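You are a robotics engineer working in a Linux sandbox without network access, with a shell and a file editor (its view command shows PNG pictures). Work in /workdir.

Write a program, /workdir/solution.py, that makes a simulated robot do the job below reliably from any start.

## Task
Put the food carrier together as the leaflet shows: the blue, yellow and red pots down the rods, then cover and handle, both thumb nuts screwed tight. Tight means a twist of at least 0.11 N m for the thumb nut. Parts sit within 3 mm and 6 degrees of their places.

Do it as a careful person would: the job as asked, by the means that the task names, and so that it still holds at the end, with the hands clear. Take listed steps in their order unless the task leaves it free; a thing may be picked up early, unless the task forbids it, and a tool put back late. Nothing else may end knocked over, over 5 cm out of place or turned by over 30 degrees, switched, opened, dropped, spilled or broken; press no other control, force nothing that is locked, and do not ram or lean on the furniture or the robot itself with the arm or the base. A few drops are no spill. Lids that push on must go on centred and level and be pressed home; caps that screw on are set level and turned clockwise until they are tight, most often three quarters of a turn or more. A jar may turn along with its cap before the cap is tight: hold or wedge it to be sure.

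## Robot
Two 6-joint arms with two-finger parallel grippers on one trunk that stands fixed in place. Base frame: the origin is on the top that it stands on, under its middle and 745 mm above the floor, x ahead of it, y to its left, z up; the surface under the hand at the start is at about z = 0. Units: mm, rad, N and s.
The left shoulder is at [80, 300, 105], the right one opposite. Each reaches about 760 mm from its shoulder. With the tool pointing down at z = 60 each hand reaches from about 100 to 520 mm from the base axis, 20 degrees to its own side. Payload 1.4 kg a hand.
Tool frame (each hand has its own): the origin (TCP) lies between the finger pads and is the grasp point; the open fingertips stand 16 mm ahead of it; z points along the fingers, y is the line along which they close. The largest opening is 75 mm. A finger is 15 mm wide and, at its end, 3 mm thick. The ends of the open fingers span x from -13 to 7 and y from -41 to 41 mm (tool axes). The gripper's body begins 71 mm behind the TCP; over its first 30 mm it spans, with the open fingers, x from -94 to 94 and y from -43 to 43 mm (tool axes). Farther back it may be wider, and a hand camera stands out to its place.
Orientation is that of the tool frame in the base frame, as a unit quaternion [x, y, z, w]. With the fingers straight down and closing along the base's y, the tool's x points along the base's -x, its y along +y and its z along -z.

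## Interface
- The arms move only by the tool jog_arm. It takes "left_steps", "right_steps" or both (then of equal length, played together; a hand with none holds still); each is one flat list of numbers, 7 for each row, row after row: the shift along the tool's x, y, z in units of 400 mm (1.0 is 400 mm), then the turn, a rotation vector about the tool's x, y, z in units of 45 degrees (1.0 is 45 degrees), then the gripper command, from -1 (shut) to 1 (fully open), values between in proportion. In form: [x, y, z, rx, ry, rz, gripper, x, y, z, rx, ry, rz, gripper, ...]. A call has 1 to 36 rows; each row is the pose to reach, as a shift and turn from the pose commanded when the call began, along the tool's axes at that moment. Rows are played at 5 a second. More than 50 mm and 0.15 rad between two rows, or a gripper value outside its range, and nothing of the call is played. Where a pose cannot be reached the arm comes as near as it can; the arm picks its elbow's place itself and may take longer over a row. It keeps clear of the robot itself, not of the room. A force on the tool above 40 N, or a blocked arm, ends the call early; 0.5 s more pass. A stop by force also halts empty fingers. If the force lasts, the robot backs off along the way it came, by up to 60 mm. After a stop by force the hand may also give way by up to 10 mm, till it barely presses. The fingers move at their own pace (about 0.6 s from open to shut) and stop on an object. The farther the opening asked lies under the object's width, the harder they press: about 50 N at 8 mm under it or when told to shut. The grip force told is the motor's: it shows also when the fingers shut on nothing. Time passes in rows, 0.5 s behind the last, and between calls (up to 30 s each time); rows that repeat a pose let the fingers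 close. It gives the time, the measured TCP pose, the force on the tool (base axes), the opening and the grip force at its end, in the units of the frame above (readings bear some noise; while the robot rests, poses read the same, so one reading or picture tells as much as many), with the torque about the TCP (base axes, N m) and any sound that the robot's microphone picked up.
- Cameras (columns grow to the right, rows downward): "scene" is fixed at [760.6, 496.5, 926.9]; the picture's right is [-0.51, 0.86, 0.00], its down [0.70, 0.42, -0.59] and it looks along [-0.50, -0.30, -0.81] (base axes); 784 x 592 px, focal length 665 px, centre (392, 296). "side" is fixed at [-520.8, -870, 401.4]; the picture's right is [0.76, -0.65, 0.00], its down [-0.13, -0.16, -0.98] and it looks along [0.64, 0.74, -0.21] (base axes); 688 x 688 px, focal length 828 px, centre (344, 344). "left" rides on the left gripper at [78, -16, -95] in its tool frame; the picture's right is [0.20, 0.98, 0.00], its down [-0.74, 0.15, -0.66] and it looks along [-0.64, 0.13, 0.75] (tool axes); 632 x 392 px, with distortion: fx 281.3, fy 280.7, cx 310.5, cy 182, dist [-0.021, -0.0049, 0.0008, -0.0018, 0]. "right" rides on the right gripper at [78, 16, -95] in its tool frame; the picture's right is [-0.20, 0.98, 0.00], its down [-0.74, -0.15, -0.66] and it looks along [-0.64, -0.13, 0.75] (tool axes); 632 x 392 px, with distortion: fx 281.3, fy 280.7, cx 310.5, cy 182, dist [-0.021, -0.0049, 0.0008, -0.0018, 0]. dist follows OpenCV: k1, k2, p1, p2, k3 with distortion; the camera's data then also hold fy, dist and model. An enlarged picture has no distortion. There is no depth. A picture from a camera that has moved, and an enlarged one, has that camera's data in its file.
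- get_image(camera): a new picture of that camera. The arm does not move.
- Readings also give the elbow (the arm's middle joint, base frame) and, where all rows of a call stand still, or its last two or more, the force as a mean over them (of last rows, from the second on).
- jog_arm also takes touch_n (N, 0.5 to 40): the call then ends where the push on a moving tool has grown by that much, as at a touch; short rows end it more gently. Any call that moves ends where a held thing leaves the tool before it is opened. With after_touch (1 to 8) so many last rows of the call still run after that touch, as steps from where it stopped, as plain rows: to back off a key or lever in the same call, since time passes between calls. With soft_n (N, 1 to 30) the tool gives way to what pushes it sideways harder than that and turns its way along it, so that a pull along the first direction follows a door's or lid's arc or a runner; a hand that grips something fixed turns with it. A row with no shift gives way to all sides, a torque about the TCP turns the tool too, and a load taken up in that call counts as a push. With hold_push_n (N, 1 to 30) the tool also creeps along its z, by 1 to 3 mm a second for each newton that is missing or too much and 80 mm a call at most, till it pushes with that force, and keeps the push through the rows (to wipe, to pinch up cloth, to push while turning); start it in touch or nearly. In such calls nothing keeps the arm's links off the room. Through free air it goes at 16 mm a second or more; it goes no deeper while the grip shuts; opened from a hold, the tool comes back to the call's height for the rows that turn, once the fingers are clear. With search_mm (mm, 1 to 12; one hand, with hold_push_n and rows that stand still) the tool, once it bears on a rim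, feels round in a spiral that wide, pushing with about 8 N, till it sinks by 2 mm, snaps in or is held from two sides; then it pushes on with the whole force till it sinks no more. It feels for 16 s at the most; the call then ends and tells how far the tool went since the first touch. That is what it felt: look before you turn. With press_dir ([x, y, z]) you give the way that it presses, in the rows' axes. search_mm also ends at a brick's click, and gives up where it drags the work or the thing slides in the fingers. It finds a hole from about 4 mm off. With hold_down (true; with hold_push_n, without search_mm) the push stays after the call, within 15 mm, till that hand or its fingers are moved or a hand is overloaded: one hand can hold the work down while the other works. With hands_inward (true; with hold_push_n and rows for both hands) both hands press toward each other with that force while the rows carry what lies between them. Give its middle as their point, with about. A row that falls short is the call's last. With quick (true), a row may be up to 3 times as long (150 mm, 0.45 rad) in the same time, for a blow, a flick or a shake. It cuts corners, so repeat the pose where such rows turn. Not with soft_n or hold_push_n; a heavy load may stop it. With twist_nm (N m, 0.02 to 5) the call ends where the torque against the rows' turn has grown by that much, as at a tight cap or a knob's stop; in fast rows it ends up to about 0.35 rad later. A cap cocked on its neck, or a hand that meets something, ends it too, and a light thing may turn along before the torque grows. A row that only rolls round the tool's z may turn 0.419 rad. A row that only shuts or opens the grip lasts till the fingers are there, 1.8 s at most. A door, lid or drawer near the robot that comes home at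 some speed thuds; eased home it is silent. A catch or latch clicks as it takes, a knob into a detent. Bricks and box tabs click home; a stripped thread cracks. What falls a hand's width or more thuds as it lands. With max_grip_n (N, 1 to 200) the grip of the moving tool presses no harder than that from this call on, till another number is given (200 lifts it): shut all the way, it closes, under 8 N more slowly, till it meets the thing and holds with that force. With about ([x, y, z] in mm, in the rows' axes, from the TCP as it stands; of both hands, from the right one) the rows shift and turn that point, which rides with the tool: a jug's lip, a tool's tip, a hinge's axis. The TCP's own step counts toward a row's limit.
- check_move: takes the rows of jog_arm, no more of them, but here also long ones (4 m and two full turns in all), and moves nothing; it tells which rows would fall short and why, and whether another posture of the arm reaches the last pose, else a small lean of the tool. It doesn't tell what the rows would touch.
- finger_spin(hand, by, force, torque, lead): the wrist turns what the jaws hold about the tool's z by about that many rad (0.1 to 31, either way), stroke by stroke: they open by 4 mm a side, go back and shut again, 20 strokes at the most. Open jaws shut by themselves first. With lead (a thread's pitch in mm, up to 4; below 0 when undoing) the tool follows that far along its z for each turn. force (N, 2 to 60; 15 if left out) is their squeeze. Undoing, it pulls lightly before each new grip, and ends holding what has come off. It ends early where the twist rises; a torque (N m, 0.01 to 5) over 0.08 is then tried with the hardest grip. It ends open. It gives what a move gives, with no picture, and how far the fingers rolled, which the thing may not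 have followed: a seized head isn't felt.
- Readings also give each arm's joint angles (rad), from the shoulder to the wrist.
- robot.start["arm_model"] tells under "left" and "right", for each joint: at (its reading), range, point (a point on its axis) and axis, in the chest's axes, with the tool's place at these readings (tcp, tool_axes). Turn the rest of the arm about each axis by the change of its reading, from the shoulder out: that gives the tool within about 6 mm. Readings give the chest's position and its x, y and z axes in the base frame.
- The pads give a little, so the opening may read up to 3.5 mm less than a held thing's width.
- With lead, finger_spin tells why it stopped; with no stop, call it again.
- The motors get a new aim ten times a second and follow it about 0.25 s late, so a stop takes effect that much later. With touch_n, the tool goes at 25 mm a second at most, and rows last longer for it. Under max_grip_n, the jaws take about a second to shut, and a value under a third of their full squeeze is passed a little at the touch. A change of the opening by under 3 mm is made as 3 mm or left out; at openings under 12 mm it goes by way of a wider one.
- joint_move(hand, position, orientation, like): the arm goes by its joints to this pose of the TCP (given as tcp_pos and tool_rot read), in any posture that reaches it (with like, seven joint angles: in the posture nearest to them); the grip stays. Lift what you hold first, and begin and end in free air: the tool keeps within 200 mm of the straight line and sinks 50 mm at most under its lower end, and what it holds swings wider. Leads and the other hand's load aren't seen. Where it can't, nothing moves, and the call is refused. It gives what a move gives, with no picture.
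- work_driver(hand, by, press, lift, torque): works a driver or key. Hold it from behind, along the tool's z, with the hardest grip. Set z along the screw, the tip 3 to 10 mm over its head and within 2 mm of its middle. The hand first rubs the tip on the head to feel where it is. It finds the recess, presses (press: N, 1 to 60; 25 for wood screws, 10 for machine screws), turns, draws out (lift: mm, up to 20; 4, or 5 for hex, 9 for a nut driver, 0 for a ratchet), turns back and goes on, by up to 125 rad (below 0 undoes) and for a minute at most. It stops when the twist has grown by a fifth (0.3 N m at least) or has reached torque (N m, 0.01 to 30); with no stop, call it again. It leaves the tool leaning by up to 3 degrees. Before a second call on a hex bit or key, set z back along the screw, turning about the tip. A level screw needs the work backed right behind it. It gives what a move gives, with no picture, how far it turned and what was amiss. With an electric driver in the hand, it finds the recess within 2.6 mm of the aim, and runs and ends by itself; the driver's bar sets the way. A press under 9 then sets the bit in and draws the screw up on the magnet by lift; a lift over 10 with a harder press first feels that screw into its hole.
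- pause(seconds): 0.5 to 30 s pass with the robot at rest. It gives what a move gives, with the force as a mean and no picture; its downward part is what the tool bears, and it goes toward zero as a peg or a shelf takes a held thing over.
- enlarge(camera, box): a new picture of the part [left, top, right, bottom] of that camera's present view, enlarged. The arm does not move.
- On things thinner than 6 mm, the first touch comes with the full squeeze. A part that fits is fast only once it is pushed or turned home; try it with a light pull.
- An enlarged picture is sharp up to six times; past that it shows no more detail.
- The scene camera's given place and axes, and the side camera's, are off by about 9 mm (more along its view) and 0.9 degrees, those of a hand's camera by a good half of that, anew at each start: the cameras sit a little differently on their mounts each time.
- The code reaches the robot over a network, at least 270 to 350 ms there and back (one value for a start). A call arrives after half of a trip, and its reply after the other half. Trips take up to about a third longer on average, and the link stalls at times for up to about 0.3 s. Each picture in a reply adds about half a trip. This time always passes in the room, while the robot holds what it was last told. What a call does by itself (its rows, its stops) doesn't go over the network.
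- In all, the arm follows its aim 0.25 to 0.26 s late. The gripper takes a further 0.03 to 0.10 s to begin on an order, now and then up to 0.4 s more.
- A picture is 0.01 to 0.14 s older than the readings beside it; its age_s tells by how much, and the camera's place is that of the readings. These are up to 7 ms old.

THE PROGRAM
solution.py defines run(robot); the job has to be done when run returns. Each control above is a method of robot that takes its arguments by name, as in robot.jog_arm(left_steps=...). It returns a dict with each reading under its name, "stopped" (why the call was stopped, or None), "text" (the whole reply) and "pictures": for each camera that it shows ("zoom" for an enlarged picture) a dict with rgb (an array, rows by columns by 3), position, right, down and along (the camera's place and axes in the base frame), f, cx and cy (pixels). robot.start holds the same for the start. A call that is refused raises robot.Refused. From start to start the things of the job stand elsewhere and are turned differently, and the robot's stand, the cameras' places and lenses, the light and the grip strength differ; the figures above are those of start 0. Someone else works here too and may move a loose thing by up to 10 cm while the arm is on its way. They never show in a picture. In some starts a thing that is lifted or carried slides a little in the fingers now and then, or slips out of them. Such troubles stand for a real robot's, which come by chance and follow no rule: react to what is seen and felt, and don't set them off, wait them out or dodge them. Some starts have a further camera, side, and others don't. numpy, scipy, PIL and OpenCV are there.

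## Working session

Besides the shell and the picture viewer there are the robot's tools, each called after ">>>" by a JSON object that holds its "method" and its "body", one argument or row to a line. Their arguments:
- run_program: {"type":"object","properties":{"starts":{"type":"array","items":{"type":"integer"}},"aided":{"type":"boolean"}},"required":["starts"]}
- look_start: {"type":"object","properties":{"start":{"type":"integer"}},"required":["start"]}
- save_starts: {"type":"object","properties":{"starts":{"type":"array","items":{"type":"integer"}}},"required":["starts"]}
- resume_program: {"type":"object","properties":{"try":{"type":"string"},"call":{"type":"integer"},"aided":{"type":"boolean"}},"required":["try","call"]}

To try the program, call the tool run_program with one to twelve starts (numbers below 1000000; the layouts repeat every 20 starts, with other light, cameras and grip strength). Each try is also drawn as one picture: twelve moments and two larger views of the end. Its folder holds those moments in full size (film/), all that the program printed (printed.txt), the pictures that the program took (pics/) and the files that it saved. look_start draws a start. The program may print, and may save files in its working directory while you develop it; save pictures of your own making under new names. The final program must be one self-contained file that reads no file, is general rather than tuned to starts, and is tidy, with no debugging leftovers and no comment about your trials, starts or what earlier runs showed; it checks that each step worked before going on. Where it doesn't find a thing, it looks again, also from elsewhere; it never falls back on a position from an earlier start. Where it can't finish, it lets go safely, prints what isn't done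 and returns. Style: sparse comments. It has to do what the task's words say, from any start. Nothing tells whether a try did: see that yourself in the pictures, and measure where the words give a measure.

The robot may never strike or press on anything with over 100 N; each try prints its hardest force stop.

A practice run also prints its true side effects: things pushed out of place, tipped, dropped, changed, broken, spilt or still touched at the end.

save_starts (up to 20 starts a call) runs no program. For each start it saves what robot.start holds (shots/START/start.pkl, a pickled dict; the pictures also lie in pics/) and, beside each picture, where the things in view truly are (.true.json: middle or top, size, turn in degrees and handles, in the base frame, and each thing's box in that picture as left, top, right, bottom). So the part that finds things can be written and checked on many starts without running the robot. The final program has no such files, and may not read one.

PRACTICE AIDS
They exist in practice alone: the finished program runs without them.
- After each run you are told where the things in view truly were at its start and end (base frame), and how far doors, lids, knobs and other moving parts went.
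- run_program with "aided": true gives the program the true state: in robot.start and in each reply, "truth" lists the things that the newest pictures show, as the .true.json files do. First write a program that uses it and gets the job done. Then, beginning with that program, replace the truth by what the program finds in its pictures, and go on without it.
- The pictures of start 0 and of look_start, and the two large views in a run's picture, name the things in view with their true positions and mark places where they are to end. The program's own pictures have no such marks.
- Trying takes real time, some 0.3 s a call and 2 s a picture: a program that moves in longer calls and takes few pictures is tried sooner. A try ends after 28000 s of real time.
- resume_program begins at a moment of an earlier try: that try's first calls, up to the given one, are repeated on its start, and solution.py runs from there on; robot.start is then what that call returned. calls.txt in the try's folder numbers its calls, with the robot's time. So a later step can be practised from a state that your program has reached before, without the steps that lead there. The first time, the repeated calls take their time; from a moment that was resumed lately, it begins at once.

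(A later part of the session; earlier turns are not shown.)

View /workdir/tmp/a.png

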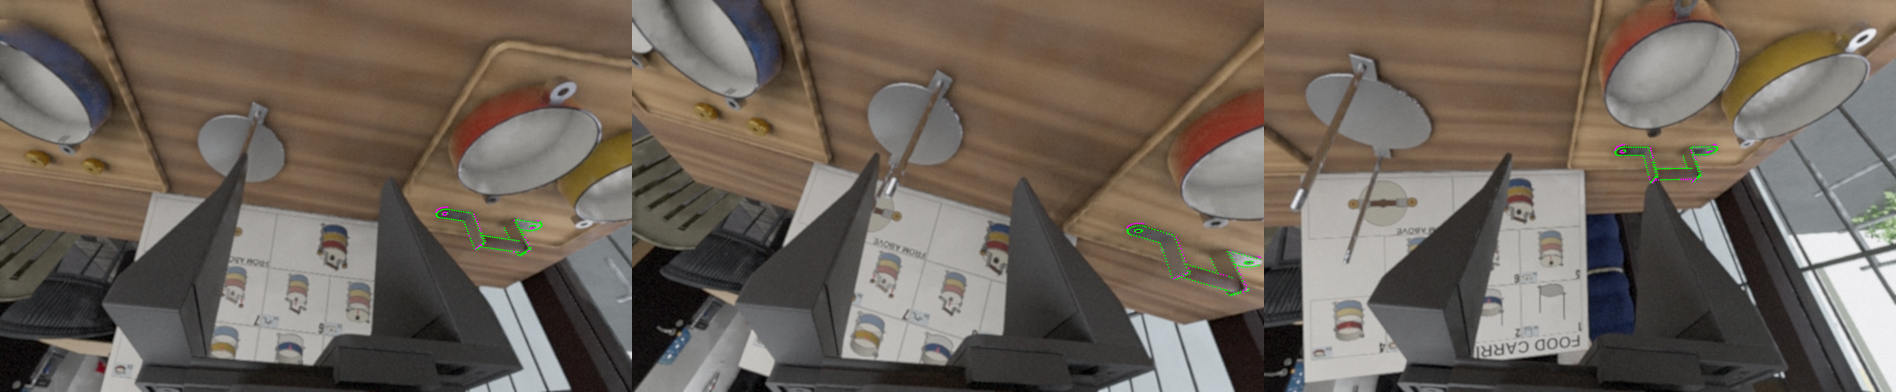

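```bash
cd /workdir && wc -l src/*.py && cat build.sh
```

```text
  150 src/a_base.py
  348 src/b_see.py
  179 src/c_parts.py
  299 src/d_belief.py
  254 src/e_cell.py
  182 src/f_find.py
  220 src/g_hold.py
  138 src/h_mount.py
  148 src/i_screw.py
   34 src/j_run.py
 1952 total
#!/bin/sh
# build.sh [extra files]: solution.py = src/*.py + extras
cd /workdir; cat src/*.py "$@" > solution.py; python3 -m py_compile solution.py
```

```bash
cd /workdir && cat src/a_base.py src/b_see.py
```

```text
import contextlib
import functools
import itertools
import math

import cv2
import numpy as np
from scipy import ndimage
from scipy.linalg import block_diag
from scipy.spatial import ConvexHull
from scipy.spatial.distance import cdist
from scipy.spatial.transform import Rotation

UP = np.array([0.0, 0.0, 1.0])
SIDE = {"left": 1, "right": -1}
OTHER = {"left": "right", "right": "left"}
JOINT_LOW = np.array([-2.583, -1.535, 0.035, -1.535, -1.535, -2.059])
JOINT_HIGH = np.array([2.583, 2.059, 3.054, 1.535, 1.535, 2.059])


# ---------------------------------------------------------------- geometry

def turn(v):
    return cv2.Rodrigues(np.asarray(v, float))[0]


def rotvec(R):
    return Rotation.from_matrix(R).as_rotvec()


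def rx(a):
    c, s = math.cos(a), math.sin(a)
    return np.array([[1, 0, 0], [0, c, -s], [0, s, c]])


def ry(a):
    c, s = math.cos(a), math.sin(a)
    return np.array([[c, 0, s], [0, 1, 0], [-s, 0, c]])


def rz(a):
    c, s = math.cos(a), math.sin(a)
    return np.array([[c, -s, 0], [s, c, 0], [0, 0, 1]])


def pose(p=(0, 0, 0), R=None):
    T = np.eye(4)
    T[:3, 3] = p
    if R is not None:
        T[:3, :3] = R
    return T


def inv(T):
    return pose(-T[:3, :3].T @ T[:3, 3], T[:3, :3].T)


def at(T, p):
    return np.asarray(p, float) @ T[:3, :3].T + T[:3, 3]


def shifted(T, d):
    return pose(T[:3, 3] + d, T[:3, :3])


def turned(T, v, about):
    R = turn(v)
    return pose(about + R @ (T[:3, 3] - about), R @ T[:3, :3])


def blend(A, B, t):
    R = A[:3, :3] @ turn(t * rotvec(A[:3, :3].T @ B[:3, :3]))
    return pose(A[:3, 3] + t * (B[:3, 3] - A[:3, 3]), R)


def gap(A, B):
    return norm(A[:3, 3] - B[:3, 3]), norm(rotvec(A[:3, :3].T @ B[:3, :3]))


def carry(r):
    """Turns a small shift and turn about a point into the same motion about the point r beyond it."""
    M = np.eye(6)
    M[:3, 3:] = np.cross(r, np.eye(3))
    return M


def norm(v):
    return float(np.linalg.norm(v))


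def unit(v):
    return np.asarray(v, float) / norm(v)


def wrap(a, period=2 * math.pi):
    return (a + period / 2) % period - period / 2


def degrees(*span):
    return np.radians(np.arange(*span))


def yaw_of(T):
    return math.atan2(T[1, 0], T[0, 0])


def tilt_of(T):
    return math.acos(max(-1.0, min(1.0, T[2, 2])))


# -------------------------------------------------------------- kinematics
# Joints: base yaw, shoulder, elbow, wrist pitch, wrist yaw, roll; the same signs for both arms.

def links(hand, q):
    frames = [pose([60, 300 * SIDE[hand], 105], rz(q[0]))]
    for offset, R in (([20, 0, 0], ry(q[1])), ([0, 0, 264], ry(q[2])), ([-60, 0, 245], ry(q[3])),
                      ([0, 0, 74.1], rx(q[4])), ([0, 0, 0], rz(q[5])), ([44, 0, 166.25], None)):
        frames.append(frames[-1] @ pose(offset, R))
    return frames


def forward(hand, q):
    return links(hand, q)[-1]


def inverse(hand, T):
    """Joint angles for a tool pose, regardless of their limits; None beyond the arm's length."""
    w = at(T, [-44, 0, -166.25]) - [60, 300 * SIDE[hand], 105]
    q0 = math.atan2(w[1], w[0])
    M = rz(-q0) @ T[:3, :3]
    q4 = -math.asin(max(-1.0, min(1.0, M[1, 2])))
    pitch = math.atan2(M[0, 2], M[2, 2]) % (2 * math.pi)
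    q5 = math.atan2(M[1, 0], M[1, 1])
    r = math.hypot(w[0], w[1]) - 20 - 74.1 * math.sin(pitch)
    h = w[2] - 74.1 * math.cos(pitch)
    fore = math.hypot(60, 245)
    c = (r * r + h * h - 264 ** 2 - fore ** 2) / (2 * 264 * fore)
    if abs(c) > 1:
        return None
    bend = math.acos(c)
    q1 = math.atan2(r, h) - math.atan2(fore * math.sin(bend), 264 + fore * c)
    q2 = bend + math.atan2(60, 245)
    return np.array([q0, q1, q2, wrap(pitch - q1 - q2), q4, q5])


def slack(q):
    """How far a posture is from the nearest joint limit or from a stretched elbow."""
    if q is None:
        return -1.0
    return float(min((q - JOINT_LOW).min(), (JOINT_HIGH - q).min(), q[2] - 0.55))


# ------------------------------------------------------------------ vision
# Parts are found by fitting the outlines of their models to colour edges.

ANY, DARK, LIGHT, GREY = range(4)
NEAR, FAR = -1, 1
GOOD = 0.6


def hull(points, grow=0.0):
    planes = np.unique(ConvexHull(np.asarray(points, float)).equations.round(5), axis=0)
    planes[:, 3] -= grow
    return planes


def drum(x, r, z0, z1, sides=12):
    a = np.arange(sides) * 2 * math.pi / sides
    return [(x + r * math.cos(t), r * math.sin(t), z) for t in a for z in (z0, z1)]


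def brick(xs, ys, zs):
    return [(x, y, z) for x in xs for y in ys for z in zs]


class Shape:
    """A model: outline samples, solids that hide things, upright posts to steer clear of, balls that fill it."""

    def __init__(self, posts=(), balls=(), rough=0.0):
        # Columns: centre, tangent, inward, tube radius, weight, look of the inner side, only on which side.
        self.rows = np.zeros((0, 13))
        self.rough = rough
        # If it is round but for its lugs, how far out they begin.
        self.lugs = math.inf
        self.solids = []
        self.posts = np.array(posts, float)
        self.balls = np.array(balls, float)
        # The ways it can lie on a top, upright first: its pose there and the turns that look different.
        self.rests = [(np.eye(4), degrees(0, 180, 5))]

    @property
    def size(self):
        return norm(np.ptp(self.rows[:, :3], axis=0))

    def add(self, centres, tangents, inward, radius, weight, look, only=0):
        n = len(centres)
        cols = [centres, np.broadcast_to(tangents, (n, 3)), np.broadcast_to(inward, (n, 3)),
                np.tile([radius, weight, look, only], (n, 1))]
        self.rows = np.vstack([self.rows, np.hstack(cols)])

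    def ring(self, x, z, r, n, weight=1.0, look=ANY, tube=0.0, facing=0.0, span=math.pi, only=0):
        a = facing + span * ((np.arange(n) + 0.5) * 2 / n - 1)
        out = np.c_[np.cos(a), np.sin(a), 0 * a]
        for radius in ((tube, -tube) if tube and not only else (tube,)):
            self.add([x, 0, z] + r * out, np.cross(UP, out), -out, radius, weight, look, only)

    def line(self, a, b, n, weight=1.0, look=ANY, tube=0.0, inward=(0, 0, 0)):
        a, b = np.array(a, float), np.array(b, float)
        centres = a + np.outer((np.arange(n) + 0.5) / n, b - a)
        for radius in ((tube, -tube) if tube else (0.0,)):
            self.add(centres, unit(b - a), inward, radius, weight, look)

    def solid(self, points, grow=-0.4):
        self.solids.append(hull(points, grow))

    def blocks(self, T):
        return [(T, planes) for planes in self.solids]

    def outline(self, eye):
        """Points, tangents and inward directions of the outline as seen from eye (own frame), and which are in sight."""
        c, t, inward, radius = self.rows[:, :3], self.rows[:, 3:6], self.rows[:, 6:9], self.rows[:, 9:10]
        v = eye - c
        v -= t * (v * t).sum(1, keepdims=True)
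        d = np.linalg.norm(v, axis=1, keepdims=True) + 1e-9
        v /= d
        s = np.minimum(np.abs(radius) / d, 1.0)
        side = np.cross(t, v) * np.sign(radius)
        P = c + np.abs(radius) * (side * np.sqrt(1 - s * s) + v * s)
        seen = self.rows[:, 12] * ((eye - P) * inward).sum(1) >= 0
        return P, t, np.where(radius != 0, -side, inward), seen & ~hidden(P, eye, self.blocks(np.eye(4)))


def spread(xy, z, tilt, yaw):
    return np.diag(np.square([xy, xy, z, tilt, tilt, yaw]))


def nudge(T, d):
    return pose(T[:3, 3] + d[:3], turn(d[3:]) @ T[:3, :3])


def drift(T, start):
    return np.r_[T[:3, 3] - start[:3, 3], rotvec(T[:3, :3] @ start[:3, :3].T)]


def camera_pose(pic):
    u, _, vt = np.linalg.svd(np.c_[pic["right"], pic["down"], pic["along"]])
    return pose(pic["position"], u @ vt)


def colour_planes(rgb, blur):
    r, g, b = cv2.split(cv2.GaussianBlur(rgb.astype(np.float32), (0, 0), blur))
    return cv2.merge([(r + g + b) / 3, 1.1 * (r - b), 1.1 * (g - (r + b) / 2)])


def sample(image, uv):
    uv = uv.astype(np.float32)
    return cv2.remap(image, uv[..., 0], uv[..., 1], cv2.INTER_LINEAR, borderMode=cv2.BORDER_REPLICATE)


class Lens:
    """A pinhole camera at pose T."""

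    def __init__(self, pic):
        self.T = camera_pose(pic)
        self.f = np.array([pic["f"], pic.get("fy", pic["f"])], float)
        self.c = np.array([pic["cx"], pic["cy"]], float) - 0.5
        self.size = np.array(np.shape(pic["rgb"])[1::-1])

    def project(self, X):
        x = at(inv(self.T), X)
        z = np.maximum(x[..., 2:], 1.0)
        return x[..., :2] / z * self.f + self.c, z[..., 0]

    def shows(self, X, border=3):
        uv, depth = self.project(X)
        return (depth > 20) & (uv > border).all(-1) & (uv < self.size - 1 - border).all(-1)


class View(Lens):
    """An undistorted picture; blocks are convex solids that hide things in it."""

    def __init__(self, pic):
        super().__init__(pic)
        self.blocks = []
        self.rgb = np.asarray(pic["rgb"])
        self.image = colour_planes(self.rgb, 0.8)
        self.grain = float(np.median(np.linalg.norm(self.image[::4, 2:] - self.image[::4, :-2], axis=-1))) / 2


def hidden(X, eye, blocks):
    out = np.zeros(len(X), bool)
    for T, planes in blocks:
        back = inv(T)
        start = at(back, X) @ planes[:, :3].T + planes[:, 3]
        end = planes[:, :3] @ at(back, eye) + planes[:, 3]
        t = start / np.where(start == end, 1e-9, start - end)
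        enter = np.where(start > 0, np.where(end > 0, 2.0, t), 0.0).max(1)
        leave = np.where((start <= 0) & (end > 0), t, 1.0).min(1)
        out |= enter < leave
    return out


class Trace:
    """The visible outline of a shape at pose T in a view, and the edges found across it."""

    def __init__(self, view, shape, T):
        self.view, self.shape, self.T = view, shape, T
        eye = view.T[:3, 3]
        rows = shape.rows
        P, t, inward, keep = shape.outline(at(inv(T), eye))
        X, R = at(T, P), T[:3, :3]
        uv, depth = view.project(X)
        along = view.project(X + 0.1 * t @ R.T)[0] - uv
        length = np.linalg.norm(along, axis=1) + 1e-9
        along /= length[:, None]
        normal = np.c_[along[:, 1], -along[:, 0]]
        normal[((view.project(X + 0.1 * inward @ R.T)[0] - uv) * normal).sum(1) > 0] *= -1
        scale = view.f[0] / depth
        squash = np.minimum(length / (0.1 * scale), 1.0)
        keep &= squash > 0.2
        whole = rows[keep, 10].sum()
        keep &= view.shows(X)
        keep[keep] = ~hidden(X[keep], eye, view.blocks)
        self.share = rows[keep, 10].sum() / (whole + 1e-9)
        lug = np.abs(rows[:, 0]) > shape.lugs
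        keep &= ~lug | (rows[keep & lug, 10].sum() > 15)
        self.lug = lug[keep]
        self.P, self.uv, self.along, self.normal = P[keep], uv[keep], along[keep], normal[keep]
        self.scale = scale[keep]
        self.weight = rows[keep, 10] * squash[keep]
        self.look = rows[keep, 11]
        self.match = np.zeros(len(self.P))

    def response(self, grad, level, grain):
        """Edge strength from the colour change going outward, by the look that the inner side should have."""
        look = self.look.reshape((-1,) + (1,) * (grad.ndim - 2))
        size = np.sqrt(np.maximum((grad * grad).sum(-1) - 2.5 * grain * grain, 0))
        light = grad[..., 0]
        warmer = grad[..., 1] - light * level[..., 1] / (level[..., 0] + 5)
        size = np.select([look == DARK, look == LIGHT, look == GREY],
                         [np.where(light > 0, size, 0.25 * size), np.where(light < 0, size, 0.25 * size),
                          np.where(warmer > 0, size, 0.5 * size)], size)
        return size / (level[..., 0] + 25)

    def find_edges(self, reach):
        """Keeps the strongest few edges within reach (mm) of every sample."""
        reach = max(3.0, reach * np.median(self.scale))
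        stride = max(1.0, reach / 36)
        across = stride * np.arange(-int(reach / stride) - 2, int(reach / stride) + 3)
        uv = self.uv[:, None] + across[None, :, None] * self.normal[:, None]
        profile = sum(sample(self.view.image, uv + k * self.along[:, None]) for k in (-1.5, 0, 1.5)) / 3
        s = self.response((profile[:, 2:] - profile[:, :-2]) / 2, profile[:, 1:-1], self.view.grain)
        a, b, c = s[:, :-2], s[:, 1:-1], s[:, 2:]
        peak = np.where((b > a) & (b >= c), b, 0.0)
        offset = across[2:-2] + stride * np.clip(0.5 * (a - c) / np.minimum(a - 2 * b + c, -1e-9), -0.5, 0.5)
        best = np.argsort(-peak, axis=1)[:, :4]
        self.offset = np.take_along_axis(offset, best, 1)
        strength = np.take_along_axis(peak, best, 1)
        self.strength = strength ** 2 / (strength ** 2 + 0.025 ** 2) * np.sqrt(strength / (strength[:, :1] + 1e-9))

    def terms(self, blur):
        """Residuals (px), weights and gradients by the pose, edges being assigned within blur (mm)."""
        view = self.view
        X = at(self.T, self.P)
        uv, depth = view.project(X)
        miss = ((uv - self.uv) * self.normal).sum(1)[:, None] - self.offset
        sigma = np.hypot(math.hypot(blur, self.shape.rough) * self.scale, 0.7)
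        p = self.strength * np.exp(-0.5 * (miss / sigma[:, None]) ** 2)
        total = p.sum(1) + 1e-9
        self.match = total / (total + 0.15)
        a = np.c_[self.normal * view.f, -(self.normal * (uv - view.c)).sum(1)] / depth[:, None] @ view.T[:3, :3].T
        noise = np.hypot(0.25 * self.scale, 0.8)
        return (p * miss).sum(1) / total, self.weight * self.match / noise ** 2, np.c_[a, np.cross(X - self.T[:3, 3], a)]

    def matched(self, which=slice(None)):
        return float((self.weight * self.match)[which].sum() / (self.weight[which].sum() + 2.0))

    def quality(self):
        return min(self.matched(), self.matched(self.lug) + 0.15 if self.lug.any() else 1)

    def whole(self):
        """Whether enough is in sight to tell the turn about the shape's axis."""
        return self.shape.lugs == math.inf or self.lug.any()

    def worth(self):
        return self.quality() + 0.04 * self.whole() - 0.003 * self.surprise ** 2

    def shifts(self, reach, count):
        """The few shifts (px), up to reach, at which the outline matches the picture best."""
        step = max(1.0, reach / 22, 0.5 * np.median(self.scale))
        level = cv2.GaussianBlur(self.view.image, (0, 0), 0.6 * step)
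        n = int(reach / step) + 1
        grid = step * np.stack(np.meshgrid(*[np.arange(-n, n + 1)] * 2), -1)
        uv = self.uv[:, None] + grid.reshape(1, -1, 2)
        y, x, base = (sample(im, uv) for im in (*np.gradient(level, axis=(0, 1)), level))
        across = self.response(x * self.normal[:, :1, None] + y * self.normal[:, 1:, None], base, 0.0)
        askew = np.linalg.norm(x * self.along[:, :1, None] + y * self.along[:, 1:, None], axis=-1)
        s = np.maximum(across - 1.5 * askew / (base[..., 0] + 25), 0) * (0.5 + 0.5 * step)
        return [grid[k] for k in peaks((self.weight @ (s / (s + 0.04))).reshape(grid.shape[:2]), count)]


def peaks(score, count, apart=5):
    found = np.argwhere(score == ndimage.maximum_filter(score, apart))
    return [tuple(k) for k in found[np.argsort(-score[tuple(found.T)])][:count]]


def fit(view, shape, T, prior, cov, reach):
    """Moves the shape from T onto edges up to reach (mm) away, under a Gaussian prior; returns the last trace."""
    info = np.linalg.inv(cov)
    for r in [reach] + [r for r in (6.0, 3.0, 1.5) if r < reach * 0.7] + [0.8]:
        trace = Trace(view, shape, T)
        trace.cov, trace.surprise = cov, 0.0
        if len(trace.P) < 12:
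            break
        trace.find_edges(1.5 * r)
        for blur in r * np.array([0.6, 0.5, 0.42, 0.35, 0.3, 0.25, 0.25]):
            miss, w, J = trace.terms(blur)
            w = w / (1 + blur * blur)
            H = info + J.T @ (J * w[:, None])
            trace.T = T = nudge(T, -np.linalg.solve(H, info @ drift(T, prior) + J.T @ (w * miss)))
        d = drift(T, prior)
        trace.cov, trace.surprise = np.linalg.inv(H), math.sqrt(d @ info @ d)
    return trace


def respun(trace, prior, cov):
    """Tries a round shape at other turns about its axis if its lugs do not match."""
    axis = trace.T[:3, 2]
    span = min(3 * math.sqrt(axis @ cov[3:, 3:] @ axis), math.pi / 2)
    if trace.shape.lugs == math.inf or span < 0.04 or trace.matched(~trace.lug) < GOOD or trace.matched(trace.lug) > GOOD:
        return trace
    others = [fit(trace.view, trace.shape, trace.T @ pose(R=rz(a)), prior, cov, 4.0)
              for a in np.linspace(-span, span, 2 + int(span / 0.05))]
    return max([trace] + [t for t in others if t.matched(t.lug) > GOOD], key=Trace.worth)


def lock(view, shape, T, cov):
    """The best fit of a shape that is expected at T with that covariance."""
    first = Trace(view, shape, T)
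    if len(first.P) < 12:
        return fit(view, shape, T, T, cov, 1.0)
    middle = at(T, first.P).mean(0)
    lever = view.T[:3, :2].T @ carry(middle - T[:3, 3])[:3]
    sideways = lever @ cov @ lever.T
    wander = 3 * math.sqrt(np.linalg.eigvalsh(sideways)[-1])
    twist = 2.5 * math.sqrt(np.linalg.eigvalsh(cov[3:, 3:])[-1]) * np.linalg.norm(np.ptp(first.P, axis=0)) / 2
    scale = np.median(first.scale)
    steps, reach = [np.zeros(6)], min(wander + twist, 8.0)
    if wander > 2.5:
        steps = [cov @ lever.T @ np.linalg.solve(sideways, shift / scale) for shift in first.shifts(wander * scale, 3)]
        reach = np.clip(twist, 2.5, 8.0)
    fits = [fit(view, shape, nudge(T, d), T, cov, max(reach, 1.5)) for d in steps]
    if twist > 4 and max(t.matched() for t in fits) < 0.72:
        steps = np.random.default_rng(0).multivariate_normal(np.zeros(6), 1.5 * cov, 12)
        fits += [fit(view, shape, nudge(T, d), T, cov, 5.0) for d in steps]
    return respun(max(fits, key=lambda t: t.matched() - 0.003 * t.surprise ** 2), T, cov)


def candidates(view, shape, rest, yaws, middle, extent, count):
    """Likely poses of a shape that lies as in rest, turned by one of the yaws, within extent (x, y) of a point."""
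    eye, step = view.T[:3, 3], float(np.clip(max(extent) / 150, shape.size / 105, max(2.0, shape.size / 105)))
    half, plane, stamps = int(0.5 * shape.size / step) + 12, None, []
    for yaw in yaws:
        T = pose(middle, rz(yaw)) @ rest
        P, t, _, keep = shape.outline(at(inv(T), eye))
        X = at(T, np.stack([P[keep], P[keep] + 0.1 * t[keep]]))
        weight = shape.rows[keep, 10]
        if plane is None:
            level = np.abs(X[1, :, 2] - X[0, :, 2]) < 0.07
            plane = np.median(np.repeat(X[0, :, 2], np.round(10 * weight * level).astype(int)))
        on_plane = (eye + (X - eye) * (plane - eye[2]) / (X[..., 2:] - eye[2]) - middle)[..., :2]
        cells = np.round(on_plane[0] / step + half).astype(int)
        weight = weight * (np.abs(X[0, :, 2] - plane) < 4.5 * (eye[2] - plane) / max(extent)) * (np.abs(cells - half) <= half).all(1)
        angle = 2 * np.arctan2(*(on_plane[1] - on_plane[0]).T[::-1])
        stamps.append(np.zeros((2 * half + 1, 2 * half + 1, 2), np.float32))
        np.add.at(stamps[-1], tuple(np.clip(cells, 0, 2 * half).T[::-1]), (weight * [np.cos(angle), np.sin(angle)]).T / (weight.sum() + 1))
    xs, ys = (c + step * np.arange(-half - int(e / step), half + int(e / step) + 1) for c, e in zip(middle, extent))
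    X = np.stack(np.broadcast_arrays(xs[None], ys[:, None], plane), -1)
    uv, depth = view.project(X)
    seen = view.shows(X)
    if not seen.any():
        return []
    flat = sample(colour_planes(view.rgb, max(0.6, 0.35 * step * view.f[0] / np.median(depth[seen]))), uv)
    gy, gx = np.gradient(flat, axis=(0, 1))
    power = (gx * gx + gy * gy).sum(-1) + (0.035 * (flat[..., 0] + 25)) ** 2
    field = np.dstack([seen * g.sum(-1) / power for g in (gy * gy - gx * gx, -2 * gx * gy)]).astype(np.float32)
    field = cv2.GaussianBlur(field, (0, 0), max(0.7, 1.0 / step))
    scores = np.array([cv2.matchTemplate(field, stamp, cv2.TM_CCORR) for stamp in stamps])
    best = scores.argmax(0)
    return [pose([xs[j + half], ys[i + half], middle[2]], rz(yaws[best[i, j]])) @ rest
            for i, j in peaks(scores.max(0), count, int(22 / step))]


def colour(trace, points):
    """The median colour of those points of a fitted shape that are in sight; black if there are too few."""
    view, X = trace.view, at(trace.T, points)
    X = X[view.shows(X) & ~hidden(X, view.T[:3, 3], trace.shape.blocks(trace.T) + view.blocks)]
    return np.median(sample(view.rgb, view.project(X)[0][None])[0], 0) + 3.0 if len(X) > 2 else np.ones(3)
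```

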